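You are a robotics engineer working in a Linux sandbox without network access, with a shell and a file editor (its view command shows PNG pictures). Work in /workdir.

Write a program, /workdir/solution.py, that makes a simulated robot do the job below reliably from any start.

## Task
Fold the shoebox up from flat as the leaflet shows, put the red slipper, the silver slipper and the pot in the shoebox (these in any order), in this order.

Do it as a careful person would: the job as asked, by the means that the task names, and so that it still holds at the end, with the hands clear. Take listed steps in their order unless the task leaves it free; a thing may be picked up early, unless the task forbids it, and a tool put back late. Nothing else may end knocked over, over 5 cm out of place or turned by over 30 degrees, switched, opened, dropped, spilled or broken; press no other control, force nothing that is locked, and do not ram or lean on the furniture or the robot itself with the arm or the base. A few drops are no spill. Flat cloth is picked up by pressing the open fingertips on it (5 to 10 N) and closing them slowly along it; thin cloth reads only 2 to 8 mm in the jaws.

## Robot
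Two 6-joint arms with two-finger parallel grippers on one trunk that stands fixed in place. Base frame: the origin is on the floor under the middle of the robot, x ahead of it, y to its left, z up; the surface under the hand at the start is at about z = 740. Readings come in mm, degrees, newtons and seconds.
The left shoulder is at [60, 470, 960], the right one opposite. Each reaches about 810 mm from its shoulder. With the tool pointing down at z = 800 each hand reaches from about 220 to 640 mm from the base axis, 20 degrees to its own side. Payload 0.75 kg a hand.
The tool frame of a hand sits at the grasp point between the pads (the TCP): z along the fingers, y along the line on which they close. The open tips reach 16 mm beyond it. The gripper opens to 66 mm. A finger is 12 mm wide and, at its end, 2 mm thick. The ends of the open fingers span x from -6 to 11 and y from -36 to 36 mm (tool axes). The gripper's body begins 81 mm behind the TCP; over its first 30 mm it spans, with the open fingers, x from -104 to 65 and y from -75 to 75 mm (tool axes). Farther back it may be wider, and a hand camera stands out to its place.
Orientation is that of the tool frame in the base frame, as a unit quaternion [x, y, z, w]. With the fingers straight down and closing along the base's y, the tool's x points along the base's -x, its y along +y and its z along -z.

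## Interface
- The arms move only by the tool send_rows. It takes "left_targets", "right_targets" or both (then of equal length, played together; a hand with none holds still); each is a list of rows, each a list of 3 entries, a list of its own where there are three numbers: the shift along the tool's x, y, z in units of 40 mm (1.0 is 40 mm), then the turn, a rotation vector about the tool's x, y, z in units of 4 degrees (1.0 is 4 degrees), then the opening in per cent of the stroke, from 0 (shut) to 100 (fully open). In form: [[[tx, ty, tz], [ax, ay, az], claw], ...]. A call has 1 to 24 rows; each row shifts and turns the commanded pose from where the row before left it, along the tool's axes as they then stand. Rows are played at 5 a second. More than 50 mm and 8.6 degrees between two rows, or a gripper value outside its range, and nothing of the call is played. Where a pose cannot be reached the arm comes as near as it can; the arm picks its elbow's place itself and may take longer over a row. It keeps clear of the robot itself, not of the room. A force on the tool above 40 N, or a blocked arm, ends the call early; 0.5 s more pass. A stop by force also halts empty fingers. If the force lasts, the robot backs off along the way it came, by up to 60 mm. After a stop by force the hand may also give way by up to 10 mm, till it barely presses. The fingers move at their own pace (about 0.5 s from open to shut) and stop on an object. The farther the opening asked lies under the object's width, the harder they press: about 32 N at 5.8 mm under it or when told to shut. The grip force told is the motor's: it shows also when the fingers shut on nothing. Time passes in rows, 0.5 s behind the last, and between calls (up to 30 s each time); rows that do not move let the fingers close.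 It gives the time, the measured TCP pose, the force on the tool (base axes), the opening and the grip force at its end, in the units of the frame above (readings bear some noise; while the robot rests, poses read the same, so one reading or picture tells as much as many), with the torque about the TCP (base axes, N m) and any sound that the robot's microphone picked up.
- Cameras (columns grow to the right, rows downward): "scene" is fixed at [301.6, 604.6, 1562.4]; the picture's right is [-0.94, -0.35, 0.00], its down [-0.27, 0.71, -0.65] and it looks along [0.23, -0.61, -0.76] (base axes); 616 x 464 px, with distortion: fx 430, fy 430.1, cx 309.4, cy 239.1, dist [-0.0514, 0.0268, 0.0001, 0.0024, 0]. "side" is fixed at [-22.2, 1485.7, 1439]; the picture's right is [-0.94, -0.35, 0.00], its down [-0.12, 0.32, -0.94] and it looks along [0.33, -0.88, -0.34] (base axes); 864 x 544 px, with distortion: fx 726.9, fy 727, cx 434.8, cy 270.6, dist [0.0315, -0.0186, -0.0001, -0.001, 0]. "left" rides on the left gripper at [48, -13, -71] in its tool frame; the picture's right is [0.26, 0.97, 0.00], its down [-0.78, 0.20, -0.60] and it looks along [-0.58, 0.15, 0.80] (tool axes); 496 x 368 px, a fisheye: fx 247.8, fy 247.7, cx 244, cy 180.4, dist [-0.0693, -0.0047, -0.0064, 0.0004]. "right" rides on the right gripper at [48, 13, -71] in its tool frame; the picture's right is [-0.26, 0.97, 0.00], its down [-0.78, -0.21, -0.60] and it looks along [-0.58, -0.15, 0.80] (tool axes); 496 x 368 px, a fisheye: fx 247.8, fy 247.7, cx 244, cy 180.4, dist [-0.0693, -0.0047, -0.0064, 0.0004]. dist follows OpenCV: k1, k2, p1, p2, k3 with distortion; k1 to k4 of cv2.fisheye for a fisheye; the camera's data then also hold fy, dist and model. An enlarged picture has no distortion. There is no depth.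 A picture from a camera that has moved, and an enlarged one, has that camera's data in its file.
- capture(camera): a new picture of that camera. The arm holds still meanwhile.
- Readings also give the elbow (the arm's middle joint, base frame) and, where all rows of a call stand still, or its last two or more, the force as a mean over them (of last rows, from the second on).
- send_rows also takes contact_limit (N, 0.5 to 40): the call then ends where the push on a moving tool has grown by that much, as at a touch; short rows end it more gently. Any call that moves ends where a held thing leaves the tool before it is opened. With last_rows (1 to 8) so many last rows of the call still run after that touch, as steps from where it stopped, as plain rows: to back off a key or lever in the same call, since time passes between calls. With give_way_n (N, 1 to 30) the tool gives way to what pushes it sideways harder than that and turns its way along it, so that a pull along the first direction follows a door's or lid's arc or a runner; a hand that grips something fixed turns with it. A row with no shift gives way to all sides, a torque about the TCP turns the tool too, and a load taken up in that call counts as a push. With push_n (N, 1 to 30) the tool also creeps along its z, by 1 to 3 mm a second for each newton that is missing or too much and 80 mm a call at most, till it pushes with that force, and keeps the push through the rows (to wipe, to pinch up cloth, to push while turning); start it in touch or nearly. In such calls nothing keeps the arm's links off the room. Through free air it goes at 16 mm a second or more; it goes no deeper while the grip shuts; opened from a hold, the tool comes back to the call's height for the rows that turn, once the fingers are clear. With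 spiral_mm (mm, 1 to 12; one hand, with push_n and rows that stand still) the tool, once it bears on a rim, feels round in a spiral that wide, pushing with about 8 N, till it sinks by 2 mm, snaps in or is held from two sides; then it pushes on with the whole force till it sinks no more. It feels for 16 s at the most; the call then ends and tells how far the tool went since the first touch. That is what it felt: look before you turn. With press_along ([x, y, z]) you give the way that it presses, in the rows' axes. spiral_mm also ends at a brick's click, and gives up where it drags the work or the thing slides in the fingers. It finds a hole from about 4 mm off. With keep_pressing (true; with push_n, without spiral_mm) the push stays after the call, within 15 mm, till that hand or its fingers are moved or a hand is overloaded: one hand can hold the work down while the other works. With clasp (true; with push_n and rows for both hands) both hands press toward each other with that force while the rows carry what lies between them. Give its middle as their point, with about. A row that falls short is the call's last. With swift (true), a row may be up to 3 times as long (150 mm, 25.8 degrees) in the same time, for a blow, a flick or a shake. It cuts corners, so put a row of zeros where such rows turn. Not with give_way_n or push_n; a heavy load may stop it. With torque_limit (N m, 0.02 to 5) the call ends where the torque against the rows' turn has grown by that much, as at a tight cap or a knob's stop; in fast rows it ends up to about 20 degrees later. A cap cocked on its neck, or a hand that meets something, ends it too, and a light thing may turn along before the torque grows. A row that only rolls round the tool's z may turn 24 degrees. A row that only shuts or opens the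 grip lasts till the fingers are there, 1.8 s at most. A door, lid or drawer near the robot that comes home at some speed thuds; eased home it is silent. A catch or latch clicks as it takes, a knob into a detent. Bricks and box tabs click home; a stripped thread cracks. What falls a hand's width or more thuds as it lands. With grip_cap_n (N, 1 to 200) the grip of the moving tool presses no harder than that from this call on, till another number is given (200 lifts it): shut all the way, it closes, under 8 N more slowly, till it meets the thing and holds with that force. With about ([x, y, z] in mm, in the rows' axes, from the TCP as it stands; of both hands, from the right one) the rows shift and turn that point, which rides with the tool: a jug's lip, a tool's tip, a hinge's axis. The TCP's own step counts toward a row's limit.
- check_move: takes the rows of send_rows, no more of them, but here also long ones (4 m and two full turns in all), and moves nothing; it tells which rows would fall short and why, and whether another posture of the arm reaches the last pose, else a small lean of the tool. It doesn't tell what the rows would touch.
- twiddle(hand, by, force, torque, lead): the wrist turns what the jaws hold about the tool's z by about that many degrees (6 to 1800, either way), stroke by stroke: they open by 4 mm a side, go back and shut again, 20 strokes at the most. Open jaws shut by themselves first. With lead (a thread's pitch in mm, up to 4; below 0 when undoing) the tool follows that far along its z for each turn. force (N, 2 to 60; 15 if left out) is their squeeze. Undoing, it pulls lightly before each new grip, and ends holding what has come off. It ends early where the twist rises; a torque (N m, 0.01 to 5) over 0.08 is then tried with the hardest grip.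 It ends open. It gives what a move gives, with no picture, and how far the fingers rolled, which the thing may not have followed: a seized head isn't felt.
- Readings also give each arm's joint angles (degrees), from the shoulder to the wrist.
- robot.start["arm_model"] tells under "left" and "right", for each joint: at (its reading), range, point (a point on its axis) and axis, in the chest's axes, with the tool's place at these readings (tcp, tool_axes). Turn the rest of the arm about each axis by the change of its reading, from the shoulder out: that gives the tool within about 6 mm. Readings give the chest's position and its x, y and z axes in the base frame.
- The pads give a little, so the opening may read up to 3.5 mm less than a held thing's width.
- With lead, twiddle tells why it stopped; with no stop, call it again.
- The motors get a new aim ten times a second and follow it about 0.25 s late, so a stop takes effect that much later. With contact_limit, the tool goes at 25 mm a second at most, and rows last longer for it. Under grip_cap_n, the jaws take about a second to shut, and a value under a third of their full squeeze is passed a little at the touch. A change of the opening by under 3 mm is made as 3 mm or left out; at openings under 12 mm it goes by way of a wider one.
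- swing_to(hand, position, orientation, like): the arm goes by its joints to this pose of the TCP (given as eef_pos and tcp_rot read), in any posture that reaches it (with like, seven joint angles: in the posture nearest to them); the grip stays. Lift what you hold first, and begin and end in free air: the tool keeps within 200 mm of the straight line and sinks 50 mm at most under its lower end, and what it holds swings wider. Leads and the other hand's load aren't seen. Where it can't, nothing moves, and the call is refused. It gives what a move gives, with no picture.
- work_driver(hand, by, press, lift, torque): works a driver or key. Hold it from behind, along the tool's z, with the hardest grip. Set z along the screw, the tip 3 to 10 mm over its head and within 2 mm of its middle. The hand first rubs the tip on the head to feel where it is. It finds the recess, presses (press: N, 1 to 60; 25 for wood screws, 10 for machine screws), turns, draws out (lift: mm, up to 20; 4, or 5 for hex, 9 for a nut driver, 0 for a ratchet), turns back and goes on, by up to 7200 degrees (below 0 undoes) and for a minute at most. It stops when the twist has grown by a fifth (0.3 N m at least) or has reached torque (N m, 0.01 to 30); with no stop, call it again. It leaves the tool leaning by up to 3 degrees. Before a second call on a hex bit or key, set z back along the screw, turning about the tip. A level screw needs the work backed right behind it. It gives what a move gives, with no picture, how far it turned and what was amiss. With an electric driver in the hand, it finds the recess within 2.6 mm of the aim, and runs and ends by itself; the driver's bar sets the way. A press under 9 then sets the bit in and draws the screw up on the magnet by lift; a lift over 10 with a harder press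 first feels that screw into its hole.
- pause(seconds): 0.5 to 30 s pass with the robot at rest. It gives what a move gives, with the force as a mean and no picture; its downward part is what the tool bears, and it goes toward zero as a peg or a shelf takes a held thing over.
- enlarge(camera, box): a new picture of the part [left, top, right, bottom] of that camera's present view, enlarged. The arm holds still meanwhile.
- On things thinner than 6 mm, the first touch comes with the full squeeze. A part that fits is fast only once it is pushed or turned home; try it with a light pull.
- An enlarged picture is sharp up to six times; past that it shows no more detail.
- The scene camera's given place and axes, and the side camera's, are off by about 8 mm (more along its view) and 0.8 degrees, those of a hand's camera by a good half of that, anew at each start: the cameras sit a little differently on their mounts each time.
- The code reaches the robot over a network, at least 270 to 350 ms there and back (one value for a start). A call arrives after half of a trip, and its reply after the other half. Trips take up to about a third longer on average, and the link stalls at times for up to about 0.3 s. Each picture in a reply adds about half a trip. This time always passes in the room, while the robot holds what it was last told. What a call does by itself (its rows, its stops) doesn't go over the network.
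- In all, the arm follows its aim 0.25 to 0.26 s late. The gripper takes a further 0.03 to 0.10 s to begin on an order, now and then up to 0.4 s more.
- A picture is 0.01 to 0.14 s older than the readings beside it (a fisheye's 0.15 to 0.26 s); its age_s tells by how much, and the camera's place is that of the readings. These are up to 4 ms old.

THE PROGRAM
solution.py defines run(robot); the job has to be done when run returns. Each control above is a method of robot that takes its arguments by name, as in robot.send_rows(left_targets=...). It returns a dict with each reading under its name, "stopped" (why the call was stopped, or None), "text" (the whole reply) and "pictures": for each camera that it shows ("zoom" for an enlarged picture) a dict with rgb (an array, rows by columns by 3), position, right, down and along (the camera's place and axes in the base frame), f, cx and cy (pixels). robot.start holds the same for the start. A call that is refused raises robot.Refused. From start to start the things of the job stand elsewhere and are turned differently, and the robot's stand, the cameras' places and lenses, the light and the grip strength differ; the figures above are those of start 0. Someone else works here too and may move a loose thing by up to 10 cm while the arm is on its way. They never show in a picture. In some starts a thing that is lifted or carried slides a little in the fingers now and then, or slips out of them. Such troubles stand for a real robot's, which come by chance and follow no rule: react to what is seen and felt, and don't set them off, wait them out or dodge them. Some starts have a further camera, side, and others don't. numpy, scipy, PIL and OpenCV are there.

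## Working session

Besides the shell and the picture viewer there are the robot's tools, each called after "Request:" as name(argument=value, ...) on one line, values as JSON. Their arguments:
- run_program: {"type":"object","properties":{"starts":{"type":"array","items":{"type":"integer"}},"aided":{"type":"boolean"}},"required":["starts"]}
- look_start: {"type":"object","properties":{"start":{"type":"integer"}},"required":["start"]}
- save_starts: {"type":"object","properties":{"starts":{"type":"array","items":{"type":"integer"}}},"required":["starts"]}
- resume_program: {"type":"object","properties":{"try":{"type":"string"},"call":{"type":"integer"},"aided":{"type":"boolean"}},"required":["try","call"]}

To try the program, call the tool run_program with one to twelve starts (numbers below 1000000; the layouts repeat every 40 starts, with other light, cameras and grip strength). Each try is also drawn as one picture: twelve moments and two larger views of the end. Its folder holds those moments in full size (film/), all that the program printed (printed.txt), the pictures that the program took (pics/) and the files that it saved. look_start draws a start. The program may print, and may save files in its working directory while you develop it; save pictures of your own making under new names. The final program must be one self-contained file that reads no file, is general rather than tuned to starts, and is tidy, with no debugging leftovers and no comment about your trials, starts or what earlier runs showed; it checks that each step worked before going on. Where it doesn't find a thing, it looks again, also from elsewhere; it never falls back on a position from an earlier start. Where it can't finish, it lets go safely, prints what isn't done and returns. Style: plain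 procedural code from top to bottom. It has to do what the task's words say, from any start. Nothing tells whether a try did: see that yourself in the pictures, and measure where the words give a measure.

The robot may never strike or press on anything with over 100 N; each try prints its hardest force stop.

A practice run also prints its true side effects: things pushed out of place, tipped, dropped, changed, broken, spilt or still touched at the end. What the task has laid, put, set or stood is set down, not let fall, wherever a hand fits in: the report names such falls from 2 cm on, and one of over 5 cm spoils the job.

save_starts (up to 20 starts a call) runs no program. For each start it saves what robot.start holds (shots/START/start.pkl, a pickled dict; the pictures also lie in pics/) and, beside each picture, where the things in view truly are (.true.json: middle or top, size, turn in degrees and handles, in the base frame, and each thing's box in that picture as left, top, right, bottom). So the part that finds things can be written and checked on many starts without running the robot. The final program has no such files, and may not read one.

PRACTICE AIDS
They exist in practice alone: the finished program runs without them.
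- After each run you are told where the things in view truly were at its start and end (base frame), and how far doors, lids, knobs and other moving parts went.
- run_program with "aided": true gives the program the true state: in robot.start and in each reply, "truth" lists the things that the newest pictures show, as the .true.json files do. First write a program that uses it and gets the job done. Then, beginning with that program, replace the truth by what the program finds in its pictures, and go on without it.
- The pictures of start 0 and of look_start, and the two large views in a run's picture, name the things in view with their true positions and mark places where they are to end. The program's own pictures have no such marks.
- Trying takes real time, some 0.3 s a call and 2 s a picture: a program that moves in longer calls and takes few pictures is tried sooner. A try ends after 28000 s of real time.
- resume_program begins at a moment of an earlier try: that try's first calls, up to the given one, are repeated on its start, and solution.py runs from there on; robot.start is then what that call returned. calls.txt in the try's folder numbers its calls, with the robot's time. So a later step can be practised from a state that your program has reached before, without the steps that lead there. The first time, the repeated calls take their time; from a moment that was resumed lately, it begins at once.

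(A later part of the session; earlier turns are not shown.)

Request:
run_program(starts=[39,19])

```text
start 39: the program ran to its end; ended at 82 s after 41 calls; force stops 0; side effects: none; picture: runs/019_start39/film.png
truly, at the start (base frame, mm): shoebox middle [411.0, -17.0, 741.0], turned -91.0 degrees; red slipper middle [403.0, 336.0, 758.0], turned -56.0 degrees; shoebox inside top [415.0, -17.0, 742.0], turned -91.0 degrees; silver slipper middle [327.0, -298.0, 758.0], turned 14.0 degrees; pot middle [534.0, -286.0, 759.0], turned -86.0 degrees; shoebox left front ear middle [311.0, 123.0, 741.0], turned to 0.0 degrees (shut 90.0, open 0.0); shoebox right front ear middle [305.0, -152.0, 741.0], turned to 0.0 degrees (shut 90.0, open 0.0); shoebox right outer wall middle [408.0, -152.0, 741.0], turned to 0.0 degrees (shut 90.0, open 0.0); shoebox right wall top middle [407.0, -182.0, 741.0], turned to 0.0 degrees (shut 90.0, open 0.0); shoebox front wall middle [307.0, -15.0, 741.0], turned to 0.0 degrees (shut 90.0, open 0.0); shoebox right inner wall middle [407.0, -213.0, 741.0], turned to 0.0 degrees (shut 90.0, open 0.0); shoebox left outer wall middle [414.0, 117.0, 741.0], turned to 0.0 degrees (shut 90.0, open 0.0); shoebox left wall top middle [415.0, 148.0, 741.0], turned to 0.0 degrees (shut 90.0, open 0.0); shoebox left inner wall middle [416.0, 178.0, 741.0], turned to 0.0 degrees (shut 90.0, open 0.0); shoebox right back ear middle [511.0, -157.0, 741.0], turned to 0.0 degrees (shut 90.0, open 0.0); shoebox left back ear middle [517.0, 118.0, 741.0], turned to 0.0 degrees (shut 90.0, open 0.0)
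truly, at the end (base frame, mm): shoebox middle [411.0, -17.0, 741.0], turned -91.0 degrees; red slipper middle [403.0, 336.0, 758.0], turned -56.0 degrees; shoebox inside top [415.0, -17.0, 742.0], turned -91.0 degrees; silver slipper middle [327.0, -298.0, 758.0], turned 14.0 degrees; pot middle [534.0, -286.0, 759.0], turned -86.0 degrees; shoebox right inner wall middle [407.0, -213.0, 741.0], turned to 0.0 degrees (shut 90.0, open 0.0); shoebox left inner wall middle [416.0, 178.0, 741.0], turned to 0.0 degrees (shut 90.0, open 0.0); shoebox right wall top middle [407.0, -182.0, 741.0], turned to 0.0 degrees (shut 90.0, open 0.0); shoebox right back ear middle [511.0, -157.0, 741.0], turned to 0.0 degrees (shut 90.0, open 0.0); shoebox left wall top middle [415.0, 148.0, 741.0], turned to 0.0 degrees (shut 90.0, open 0.0); shoebox right outer wall middle [408.0, -152.0, 741.0], turned to 0.0 degrees (shut 90.0, open 0.0); shoebox left back ear middle [517.0, 118.0, 741.0], turned to 0.0 degrees (shut 90.0, open 0.0); shoebox left outer wall middle [414.0, 117.0, 741.0], turned to 0.0 degrees (shut 90.0, open 0.0); shoebox right front ear middle [305.0, -152.0, 741.0], turned to 0.0 degrees (shut 90.0, open 0.0); shoebox left front ear middle [311.0, 123.0, 741.0], turned to 0.0 degrees (shut 90.0, open 0.0); shoebox back wall middle [516.0, -20.0, 741.0], turned to 0.0 degrees (shut 90.0, open 0.0)
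truly, parts that move: shoebox left front ear turns from 90 (shut) to 0 (open) degrees: 0 at the start, 0 to 0 on the way, 0 at the end; shoebox right front ear turns from 90 (shut) to 0 (open) degrees: 0 at the start, 0 to 0 on the way, 0 at the end; shoebox right outer wall turns from 90 (shut) to 0 (open) degrees: 0 at the start, 0 to 0 on the way, 0 at the end; shoebox right wall top turns from 90 (shut) to 0 (open) degrees: 0 at the start, 0 to 0 on the way, 0 at the end; shoebox front wall turns from 90 (shut) to 0 (open) degrees: 0 at the start, 0 to 0 on the way, 0 at the end; shoebox right inner wall turns from 90 (shut) to 0 (open) degrees: 0 at the start, 0 to 0 on the way, 0 at the end; shoebox left outer wall turns from 90 (shut) to 0 (open) degrees: 0 at the start, 0 to 0 on the way, 0 at the end; shoebox left wall top turns from 90 (shut) to 0 (open) degrees: 0 at the start, 0 to 0 on the way, 0 at the end

start 19: the program ran to its end; ended at 79 s after 41 calls; force stops 0; side effects: none; picture: runs/019_start19/film.png
truly, at the start (base frame, mm): shoebox middle [375.0, 20.0, 741.0], turned -95.0 degrees; red slipper middle [308.0, 323.0, 758.0], turned -141.0 degrees; shoebox inside top [379.0, 19.0, 742.0], turned -95.0 degrees; silver slipper middle [336.0, -303.0, 758.0], turned -120.0 degrees; pot middle [512.0, -290.0, 759.0], turned -93.0 degrees; shoebox right inner wall middle [359.0, -175.0, 741.0], turned to 0.0 degrees (shut 90.0, open 0.0); shoebox right wall top middle [362.0, -145.0, 741.0], turned to 0.0 degrees (shut 90.0, open 0.0); shoebox right outer wall middle [364.0, -114.0, 741.0], turned to 0.0 degrees (shut 90.0, open 0.0); shoebox front wall middle [271.0, 28.0, 741.0], turned to 0.0 degrees (shut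 90.0, open 0.0); shoebox left front ear middle [283.0, 165.0, 741.0], turned to 0.0 degrees (shut 90.0, open 0.0); shoebox right back ear middle [467.0, -126.0, 741.0], turned to 0.0 degrees (shut 90.0, open 0.0); shoebox right front ear middle [261.0, -109.0, 741.0], turned to 0.0 degrees (shut 90.0, open 0.0); shoebox left outer wall middle [386.0, 154.0, 741.0], turned to 0.0 degrees (shut 90.0, open 0.0); shoebox left wall top middle [388.0, 184.0, 741.0], turned to 0.0 degrees (shut 90.0, open 0.0); shoebox left inner wall middle [391.0, 215.0, 741.0], turned to 0.0 degrees (shut 90.0, open 0.0); shoebox back wall middle [479.0, 11.0, 741.0], turned to 0.0 degrees (shut 90.0, open 0.0)
truly, at the end (base frame, mm): shoebox middle [375.0, 20.0, 741.0], turned -95.0 degrees; red slipper middle [308.0, 323.0, 758.0], turned -141.0 degrees; shoebox inside top [379.0, 19.0, 742.0], turned -95.0 degrees; silver slipper middle [336.0, -303.0, 758.0], turned -120.0 degrees; pot middle [512.0, -290.0, 759.0], turned -93.0 degrees; shoebox left back ear middle [489.0, 149.0, 741.0], turned to 0.0 degrees (shut 90.0, open 0.0); shoebox left inner wall middle [391.0, 215.0, 741.0], turned to 0.0 degrees (shut 90.0, open 0.0); shoebox left wall top middle [388.0, 184.0, 741.0], turned to 0.0 degrees (shut 90.0, open 0.0); shoebox right back ear middle [467.0, -126.0, 741.0], turned to 0.0 degrees (shut 90.0, open 0.0); shoebox left outer wall middle [386.0, 154.0, 741.0], turned to 0.0 degrees (shut 90.0, open 0.0); shoebox right inner wall middle [359.0, -175.0, 741.0], turned to 0.0 degrees (shut 90.0, open 0.0); shoebox right wall top middle [362.0, -145.0, 741.0], turned to 0.0 degrees (shut 90.0, open 0.0); shoebox right outer wall middle [364.0, -114.0, 741.0], turned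 to 0.0 degrees (shut 90.0, open 0.0); shoebox leaflet middle [661.0, 109.0, 873.0], turned -87.0 degrees; shoebox left front ear middle [283.0, 165.0, 741.0], turned to 0.0 degrees (shut 90.0, open 0.0); shoebox back wall middle [479.0, 11.0, 741.0], turned to 0.0 degrees (shut 90.0, open 0.0)
truly, parts that move: shoebox right inner wall turns from 90 (shut) to 0 (open) degrees: 0 at the start, 0 to 0 on the way, 0 at the end; shoebox right wall top turns from 90 (shut) to 0 (open) degrees: 0 at the start, 0 to 0 on the way, 0 at the end; shoebox right outer wall turns from 90 (shut) to 0 (open) degrees: 0 at the start, 0 to 0 on the way, 0 at the end; shoebox front wall turns from 90 (shut) to 0 (open) degrees: 0 at the start, 0 to 0 on the way, 0 at the end; shoebox left front ear turns from 90 (shut) to 0 (open) degrees: 0 at the start, 0 to 0 on the way, 0 at the end; shoebox right back ear turns from 90 (shut) to 0 (open) degrees: 0 at the start, 0 to 0 on the way, 0 at the end; shoebox right front ear turns from 90 (shut) to 0 (open) degrees: 0 at the start, 0 to 0 on the way, 0 at the end; shoebox left outer wall turns from 90 (shut) to 0 (open) degrees: 0 at the start, 0 to 0 on the way, 0 at the end
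```

```bash
cd /workdir; ls; ls dev tools runs; cat solution.py; echo ------; cat dev/kin.py; echo ------; cat dev/lib0.py; echo ------; cat dev/lib1.py
```

```text
dev
pics
runs
shots
solution.py
start0
tools
view
dev:
__pycache__
ctr
kin.py
lib0.py
lib1.py
lib2.py
vis0.py

runs:
003_start5
004_start39
005_start39
006_start19
006_start39
007_start39
008_start39
009_start39
010_start39
011_start39
012_start39
013_start39
014_start39
015_start39
016_start39
017_start39
018_start39
019_start19
019_start39

tools:
__pycache__
calfit.py
cam.py
dyn.py
geom.py
last.sh
mont.py
plot.py
import sys,time; sys.path.insert(0,'/workdir/dev')
from lib2 import *
def run(robot):
    start(robot)
    rng=np.random.default_rng(1); out=[]
    base={h:None for h in HS}
    for (x,y,z,lean) in ((300,150,880,0),(430,150,850,0),(330,330,850,0),(400,200,850,35),(480,230,900,0)):
        for h in HS: base[h]=P([x,y*SIDE[h],z],[-sd(lean),0,-cd(lean)],[SIDE[h],0,0])
        go(left=base['left'],right=base['right'],mm=40)
        q0={h:ik(h,base[h]) for h in HS}; cur=np.zeros(6)
        for sp in (.15,.6,2.5,.15,.6,2.5):
            sg=np.where(cur==0,rng.choice([-1,1],6),-np.sign(cur)); new=sg*np.array([1.5,2.5,2.5,2,2,2.]); n=max(1,int(round(1.2/sp)))
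            pts=[cur+(new-cur)*k for k in (.35,.7)]+[cur+(new-cur)*(.7+.3*(i+1)/n) for i in range(n)] if sp<2 else [cur+(new-cur)*.5,new]
            w={h:[fk(h,q0[h]+np.radians(p)) for p in pts] for h in HS}
            r=go(left=w['left'],right=w['right'],mm=48,deg=8.4,tag='id')
            for h in HS:
                q=ik(h,pose(r,h),q0[h]); out.append(dict(h=h,sp=sp,sg=sg,q=q,e=np.degrees(q0[h]-q)+new,F=r[h+'_force'],M=r[h+'_moment']))
            if sp==.6 and cur[0]*new[0]<0 and rng.random()<.5:
                r=go(left=S.cmd['left'],right=S.cmd['right'],hold=4,tag='hold')
                for h in HS: log('creep',np.round(np.degrees(q0[h]-ik(h,pose(r,h),q0[h]))+new-out[-2+HS.index(h)]['e'],2).tolist())
            cur=new
    pickle.dump(out,open('id.pkl','wb'))
------
import numpy as np
from scipy.spatial.transform import Rotation as Rot
SIDE={'left':1.,'right':-1.}
UP,BEND,FORE,HAND=305.85,np.radians(11.23),300.,199.8
def rx(a): c,s=np.cos(a),np.sin(a); return np.array([[1,0,0],[0,c,-s],[0,s,c]])
def ry(a): c,s=np.cos(a),np.sin(a); return np.array([[c,0,s],[0,1,0],[-s,0,c]])
def rz(a): c,s=np.cos(a),np.sin(a); return np.array([[c,-s,0],[s,c,0],[0,0,1]])
def six(q): return np.radians(np.delete(np.array(q,float),2))
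def fk(h,q,parts=False):
    s=SIDE[h]; S=np.array([60,470*s,960.])
    A=rz(-s*q[0]); E=S+A@ry(q[1]+BEND)@[0,0,UP]
    B=A@ry(q[1]+q[2]); W=E+B@[0,0,FORE]
    R=B@rz(-s*q[3])@ry(q[4])@rz(-s*q[5])
    T=np.eye(4); T[:3,:3]=R; T[:3,3]=W+R[:,2]*HAND
    return (T,S,E,W) if parts else T
def ik(h,T,near=None):
    s=SIDE[h]; W=T[:3,3]-T[:3,2]*HAND-[60,470*s,960.]
    q0=-s*np.arctan2(W[1],W[0]); r=np.hypot(W[0],W[1]); d=np.hypot(r,W[2])
    c=(d*d-UP*UP-FORE*FORE)/(2*UP*FORE); e=np.arccos(np.clip(c,-1,1))
    q1=np.arctan2(r,W[2])-np.arctan2(FORE*np.sin(e),UP+FORE*np.cos(e))-BEND; q2=e+BEND
    M=(rz(-s*q0)@ry(q1+q2)).T@T[:3,:3]
    q4=np.arccos(np.clip(M[2,2],-1,1)); q3=-s*np.arctan2(M[1,2],M[0,2]); q5=-s*np.arctan2(M[2,1],-M[2,0])
    w=lambda a:(a+np.pi)%(2*np.pi)-np.pi
    a=np.array([q0,q1,q2,q3,q4,q5]); b=np.array([q0,q1,q2,w(q3+np.pi),-q4,w(q5+np.pi)])
    if near is not None and np.abs(b-near).sum()<np.abs(a-near).sum(): return b
    return a
def reach(h,T):
    s=SIDE[h]; return np.linalg.norm(T[:3,3]-T[:3,2]*HAND-[60,470*s,960.])
def jac(h,q,p=(0,0,0)):
    T=fk(h,q); J=np.zeros((6,6)); a=T@np.r_[p,1]
    for j in range(6):
        U=fk(h,q+np.eye(6)[j]*1e-5); J[:3,j]=((U@np.r_[p,1])-a)[:3]/1e-5/1000; J[3:,j]=Rot.from_matrix(U[:3,:3]@T[:3,:3].T).as_rotvec()/1e-5
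    return J
------
import numpy as np, pickle, sys, os
from scipy.spatial.transform import Rotation as Rot
np.set_printoptions(precision=1,suppress=True,linewidth=200)
LOG=open('log.txt','w'); REC=[]
def log(*a): print(*a,file=LOG,flush=True)
class G: pass
S=G()
def pose(r,h):
    T=np.eye(4); T[:3,:3]=Rot.from_quat(r[h+'_tcp_rot']).as_matrix(); T[:3,3]=r[h+'_eef_pos']; return T
def init(robot,cmd=None):
    S.robot=robot; S.r=robot.start
    S.cmd={h:pose(robot.start,h) for h in ('left','right')}
    S.grip={h:100. for h in ('left','right')}
    S.n=0
    if cmd:
        st=pickle.load(open(cmd[0]+'/rec.pkl','rb')); e=[x for x in st if x['n']==cmd[1]][0]
        S.cmd={h:T.copy() for h,T in e['cmd'].items()}; S.grip=dict(e['grip']); S.n=cmd[1]; REC.extend(x for x in st if x['n']<=cmd[1]); S.r=[x for x in REC if 'time' in x['r']][-1]['r']
def call(name,**k):
    r=getattr(S.robot,name)(**k); S.n+=1
    if 'time' in r: S.r=r
    return r
def rec(name,r,tag=''):
    d={k:v for k,v in r.items() if k!='pictures'}
    REC.append(dict(n=S.n,name=name,tag=tag,r=d,cmd={h:T.copy() for h,T in S.cmd.items()},grip=dict(S.grip)))
    pickle.dump(REC,open('rec.pkl','wb'))
def steps(A,B,mm,deg):
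    d=B[:3,3]-A[:3,3]; w=Rot.from_matrix(B[:3,:3]@A[:3,:3].T).as_rotvec()
    n=max(1,int(np.ceil(max(np.linalg.norm(d)/mm,np.degrees(np.linalg.norm(w))/deg)-1e-6)))
    out=[]
    for i in range(1,n+1):
        T=np.eye(4); T[:3,3]=A[:3,3]+d*i/n; T[:3,:3]=Rot.from_rotvec(w*i/n).as_matrix()@A[:3,:3]; out.append(T)
    return out
def row(A,B,g):
    D=np.linalg.inv(A)@B
    return [list(map(float,D[:3,3]/40)),list(map(float,np.degrees(Rot.from_matrix(D[:3,:3]).as_rotvec())/4)),float(g)]
def ang(t):
    n=t['name'][8:]; return ''.join(w[0] for w in n.split()).upper()
def tr(r):
    T={ang(t):t['now'] for t in r.get('truth',[]) if 'now' in t}
    b=[t for t in r.get('truth',[]) if t['name']=='shoebox']
    s=' '.join(f"{k}={T[k]:.0f}" for k in ('FW','BW','LFE','LBE','RFE','RBE','LOW','LWT','LIW','ROW','RWT','RIW') if k in T and abs(T[k])>0.4)
    return (f"box{[int(x) for x in b[0]['centre']]} {b[0]['yaw']:.0f}/{b[0]['tilt']:.0f} " if b else '')+s
def status(r,hs,tag=''):
    s=f"#{S.n} {tag} t={r['time']:.0f}"
    for h in hs:
        M=pose(r,h); C=S.cmd[h]
        s+=f" {h[0].upper()}{M[:3,3]} c-m{C[:3,3]-M[:3,3]} a{np.degrees(Rot.from_matrix(C[:3,:3]@M[:3,:3].T).magnitude()):.1f} F{np.array(r.get(h+'_mean force',r[h+'_force']))} o{r[h+'_opening']:.0f}"
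    log(s,tr(r),'STOP '+str(r['stopped']) if r['stopped'] else '')
def go(left=None,right=None,gl=None,gr=None,mm=30,deg=7,tag='',hold=0,**k):
    paths={}
    for h,w,g in (('left',left,gl),('right',right,gr)):
        if w is None and g is None: continue
        if g is not None: S.grip[h]=g
        if w is None: w=S.cmd[h]
        if isinstance(w,np.ndarray) and w.ndim==2: w=[w]
        p=[];A=S.cmd[h]
        for B in w: p+=steps(A,B,mm,deg); A=B
        paths[h]=p
    n=max(map(len,paths.values()))+hold
    for h in paths: paths[h]+=[paths[h][-1]]*(n-len(paths[h]))
    for i in range(0,n,24):
        a={}
        for h,p in paths.items():
            rows=[]
            for B in p[i:i+24]: rows.append(row(S.cmd[h],B,S.grip[h])); S.cmd[h]=B
            a[h+'_targets']=rows
        r=call('send_rows',**a,**k); status(r,paths,tag)
        if r['stopped'] or k.get('push_n'):
            log('   ',r['text'].split('time:')[0].strip()[:400])
            for h in paths: S.cmd[h]=pose(r,h)
        rec('rows',r,tag)
        if r['stopped']: break
    return r
def cap(c):
    r=call('capture',camera=c); rec('cap',r); log(f'#{S.n} cap {c}',tr(r)); return r['pictures'][c]
def zoom(c,box):
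    r=call('enlarge',camera=c,box=[int(b) for b in box]); rec('zoom',r); log(f'#{S.n} zoom {c}',tr(r)); return r['pictures']['zoom']
def zoom_at(c,P,w):
    sys.path.insert(0,'/workdir/tools'); from cam import proj
    pic=S.pics[c]; uv=proj(pic,np.array([P],float))[0]; d=np.linalg.norm(np.array(P)-pic['position']); s=w/2*pic['f']/d
    H,W=pic['rgb'].shape[:2]
    return zoom(c,[max(0,uv[0]-s),max(0,uv[1]-s*H/W),min(W,uv[0]+s),min(H,uv[1]+s*H/W)])
def P(p,z=(0,0,-1),y=(0,1,0)):
    z=np.array(z,float); z/=np.linalg.norm(z); y=np.array(y,float); y=y-z*(y@z); y/=np.linalg.norm(y)
    T=np.eye(4); T[:3,0]=np.cross(y,z); T[:3,1]=y; T[:3,2]=z; T[:3,3]=p; return T
def sh(T,d):
    T=T.copy(); T[:3,3]+=d; return T
------
from lib0 import *
from kin import *
from vis0 import delta
import sys; sys.path.insert(0,'/workdir/tools')
CAL39={'left':np.array([0.06,-0.03,-0.15,-1.61,2.72,2.41, 3.18,-4.28,-1.32,-0.02,0.74,-0.1]),'right':np.array([-0.11,-0.19,0.31,-1.01,1.92,-0.32, 6.27,4.03,-0.37,-0.17,0.27,0.24])}
CAL39['left'][4]+=0.45; CAL39['left'][3]+=0.05
HS=('left','right')
def ftrue(h,q):
    x=S.cal[h]; C=np.eye(4); C[:3,3]=[400,0,740]
    return C@delta(np.r_[x[6:9],np.radians(x[9:12])])@np.linalg.inv(C)@fk(h,q+np.radians(x[:6]))
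def itrue(h,T,near):
    x=S.cal[h]; C=np.eye(4); C[:3,3]=[400,0,740]
    return ik(h,np.linalg.inv(C@delta(np.r_[x[6:9],np.radians(x[9:12])])@np.linalg.inv(C))@T,near+np.radians(x[:6]))-np.radians(x[:6])
def qmeas(h): return ik(h,pose(S.r,h),six(S.r[h+'_joint angles']))*.5+six(S.r[h+'_joint angles'])*.5
def here(h): return ftrue(h,qmeas(h))
def lag(h,q,z):
    T,S_,E,W=fk(h,q,True); k=(np.hypot(*(W-S_)[:2])-310)/250
    hi=np.array([.13,1.0-.6*k,.5,.15,.05,.2]); lo=np.array([-.13,-.8-1.45*k,-.5,-.15,-.5,-.2])
    hi=np.radians(hi)+S.corr[h][1]; lo=np.radians(lo)+S.corr[h][0]
    return lo+(hi-lo)*(z+1)/2
def save():
    REC[-1]['st']=pickle.dumps({k:getattr(S,k) for k in ('cal','corr','z','qd','goal','cmd','grip')}); pickle.dump(REC,open('rec.pkl','wb'))
def start(robot,cal=None,resume=None):
    init(robot,resume)
    if resume:
        e=[x for x in REC if 'st' in x][-1]
        for k,v in pickle.loads(e['st']).items(): setattr(S,k,v)
        from cam import load
        S.pics=pickle.load(open(resume[0]+'/pics.pkl','rb'))
    else:
        S.pics=robot.start['pictures']
        S.cal=cal or {h:np.zeros(12) for h in HS}; S.corr={h:np.zeros((2,6)) for h in HS}; S.z={h:np.zeros(6) for h in HS}; S.qd={}; S.goal={}
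        for h in HS:
            T=P([300,380*SIDE[h],1000]); r=call('swing_to',hand=h,position=list(T[:3,3]),orientation=[0,1,0,0]); S.cmd[h]=T; rec('swing',r)
            S.qd[h]=qmeas(h); S.goal[h]=here(h)
        save()
    pickle.dump(S.pics,open('pics.pkl','wb'))
def box():
    t=[t for t in S.r['truth'] if t['name']=='shoebox'][0]; a=np.radians((t['yaw']+90+90)%180-90)
    B=np.eye(4); B[:3,:3]=rz(a); B[:3,3]=[t['centre'][0],t['centre'][1],740]; return B
def mv(left=None,right=None,gl=None,gr=None,mm=25,deg=6,tag='',hold=0,learn=False,quiet=False,**k):
    paths={}
    for h,w,g in (('left',left,gl),('right',right,gr)):
        if w is None and g is None: continue
        if g is not None: S.grip[h]=g
        if w is None: w=S.goal[h]
        if isinstance(w,np.ndarray) and w.ndim==2: w=[w]
        p=[];A=S.goal[h]
        for B in w: p+=steps(A,B,mm,deg); A=B
        paths[h]=p; S.goal[h]=A
    n=max(map(len,paths.values()))+hold
    cmds={}
    for h,p in paths.items():
        p+=[p[-1]]*(n-len(p)); cmds[h]=[]
        for T in p:
            if reach(h,T)>612: log('FAR',h,reach(h,T))
            q=itrue(h,T,S.qd[h]); S.z[h]=np.clip(S.z[h]+(q-S.qd[h])/np.radians(.06),-1,1); S.qd[h]=q
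            cmds[h].append(fk(h,q+lag(h,q,S.z[h])))
    out={h:[] for h in cmds}; last=dict(S.cmd)
    for i in range(n):
        m=max(len(steps(last[h],cmds[h][i],45,8)) for h in cmds)
        for h in cmds:
            A,B=last[h],cmds[h][i]; d=B[:3,3]-A[:3,3]; w=Rot.from_matrix(B[:3,:3]@A[:3,:3].T).as_rotvec()
            for j in range(1,m+1):
                T=np.eye(4); T[:3,3]=A[:3,3]+d*j/m; T[:3,:3]=Rot.from_rotvec(w*j/m).as_matrix()@A[:3,:3]; out[h].append(T)
            last[h]=B
    n=len(next(iter(out.values())))
    for i in range(0,n,24):
        a={}
        for h,p in out.items():
            rows=[]
            for B in p[i:i+24]: rows.append(row(S.cmd[h],B,S.grip[h])); S.cmd[h]=B
            a[h+'_targets']=rows
        r=call('send_rows',**a,**k); rec('rows',r,tag)
        far=[l for l in r['text'].split('\n') if 'out of reach' in l]
        if far: log(far)
        if r['stopped'] or far:
            for h in out: S.cmd[h]=pose(r,h); S.qd[h]=qmeas(h); S.goal[h]=here(h)
            break
    s=f"#{S.n} {tag}"
    for h in out:
        M=here(h); e=M[:3,3]-S.goal[h][:3,3]
        s+=f" {h[0].upper()}err{e} F{np.array(r.get(h+'_mean force',r[h+'_force'])).round(0)} o{r[h+'_opening']:.0f}"
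        if learn:
            d=S.qd[h]-qmeas(h)
            for j in range(6):
                if abs(S.z[h][j])>.99 and not r['stopped'] and not far: k_=int(S.z[h][j]>0); S.corr[h][k_,j]=np.clip(S.corr[h][k_,j]+.5*np.clip(d[j],-.006,.006),-.01,.01)
    if not quiet or r['stopped']: log(s,tr(r),'STOP '+str(r['stopped']) if r['stopped'] else '')
    save(); return r
def settle(*hs,tol=1.2,n=3):
    for i in range(n):
        bad=[h for h in hs if np.linalg.norm(here(h)[:3,3]-S.goal[h][:3,3])>tol]
        if not bad: break
        for h in bad: S.qd[h]=qmeas(h)
        mv(**{h:S.goal[h] for h in bad},learn=True,tag='settle',quiet=True)
    log(f'#{S.n} settled',*[here(h)[:3,3]-S.goal[h][:3,3] for h in hs])
def tipP(B,p,z,y,finger=0,open_=66):
    """tool pose whose fingertip (finger=+1/-1 side of tool y, 0 middle) is at p; all in box axes"""
    T=P([0,0,0],z,y); T[:3,3]=np.array(p,float)-T[:3,:3]@[0,finger*open_/2,16]; return B@T
def tip(h,B,finger=0):
    return (np.linalg.inv(B)@here(h)@[0,finger*S.r[h+'_opening']/2,16,1])[:3]
def sd(a): return np.sin(np.radians(a))
def cd(a): return np.cos(np.radians(a))
def variant():
    import fcntl
    with open('/workdir/dev/ctr','a+') as f:
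        fcntl.flock(f,fcntl.LOCK_EX); f.seek(0); n=len(f.read()); f.write('x')
    log('VARIANT',n); return n
def now(n): return [t for t in S.r['truth'] if 'now' in t and ang(t)==n][0]['now']
def g(h,x): return {'gl' if h=='left' else 'gr':x}
def tipzoom(h,finger,w=70):
    from cam import proj
    c=S.pics[h]; T0=pose(S.robot.start,h) if not hasattr(S,'T0') else S.T0[h]
    uv=proj(c,np.array([(T0@[0,finger*S.r[h+'_opening']/2,14,1])[:3]]))[0]
    return zoom(h,[uv[0]-w/2,uv[1]-w*.37,uv[0]+w/2,uv[1]+w*.37])
```

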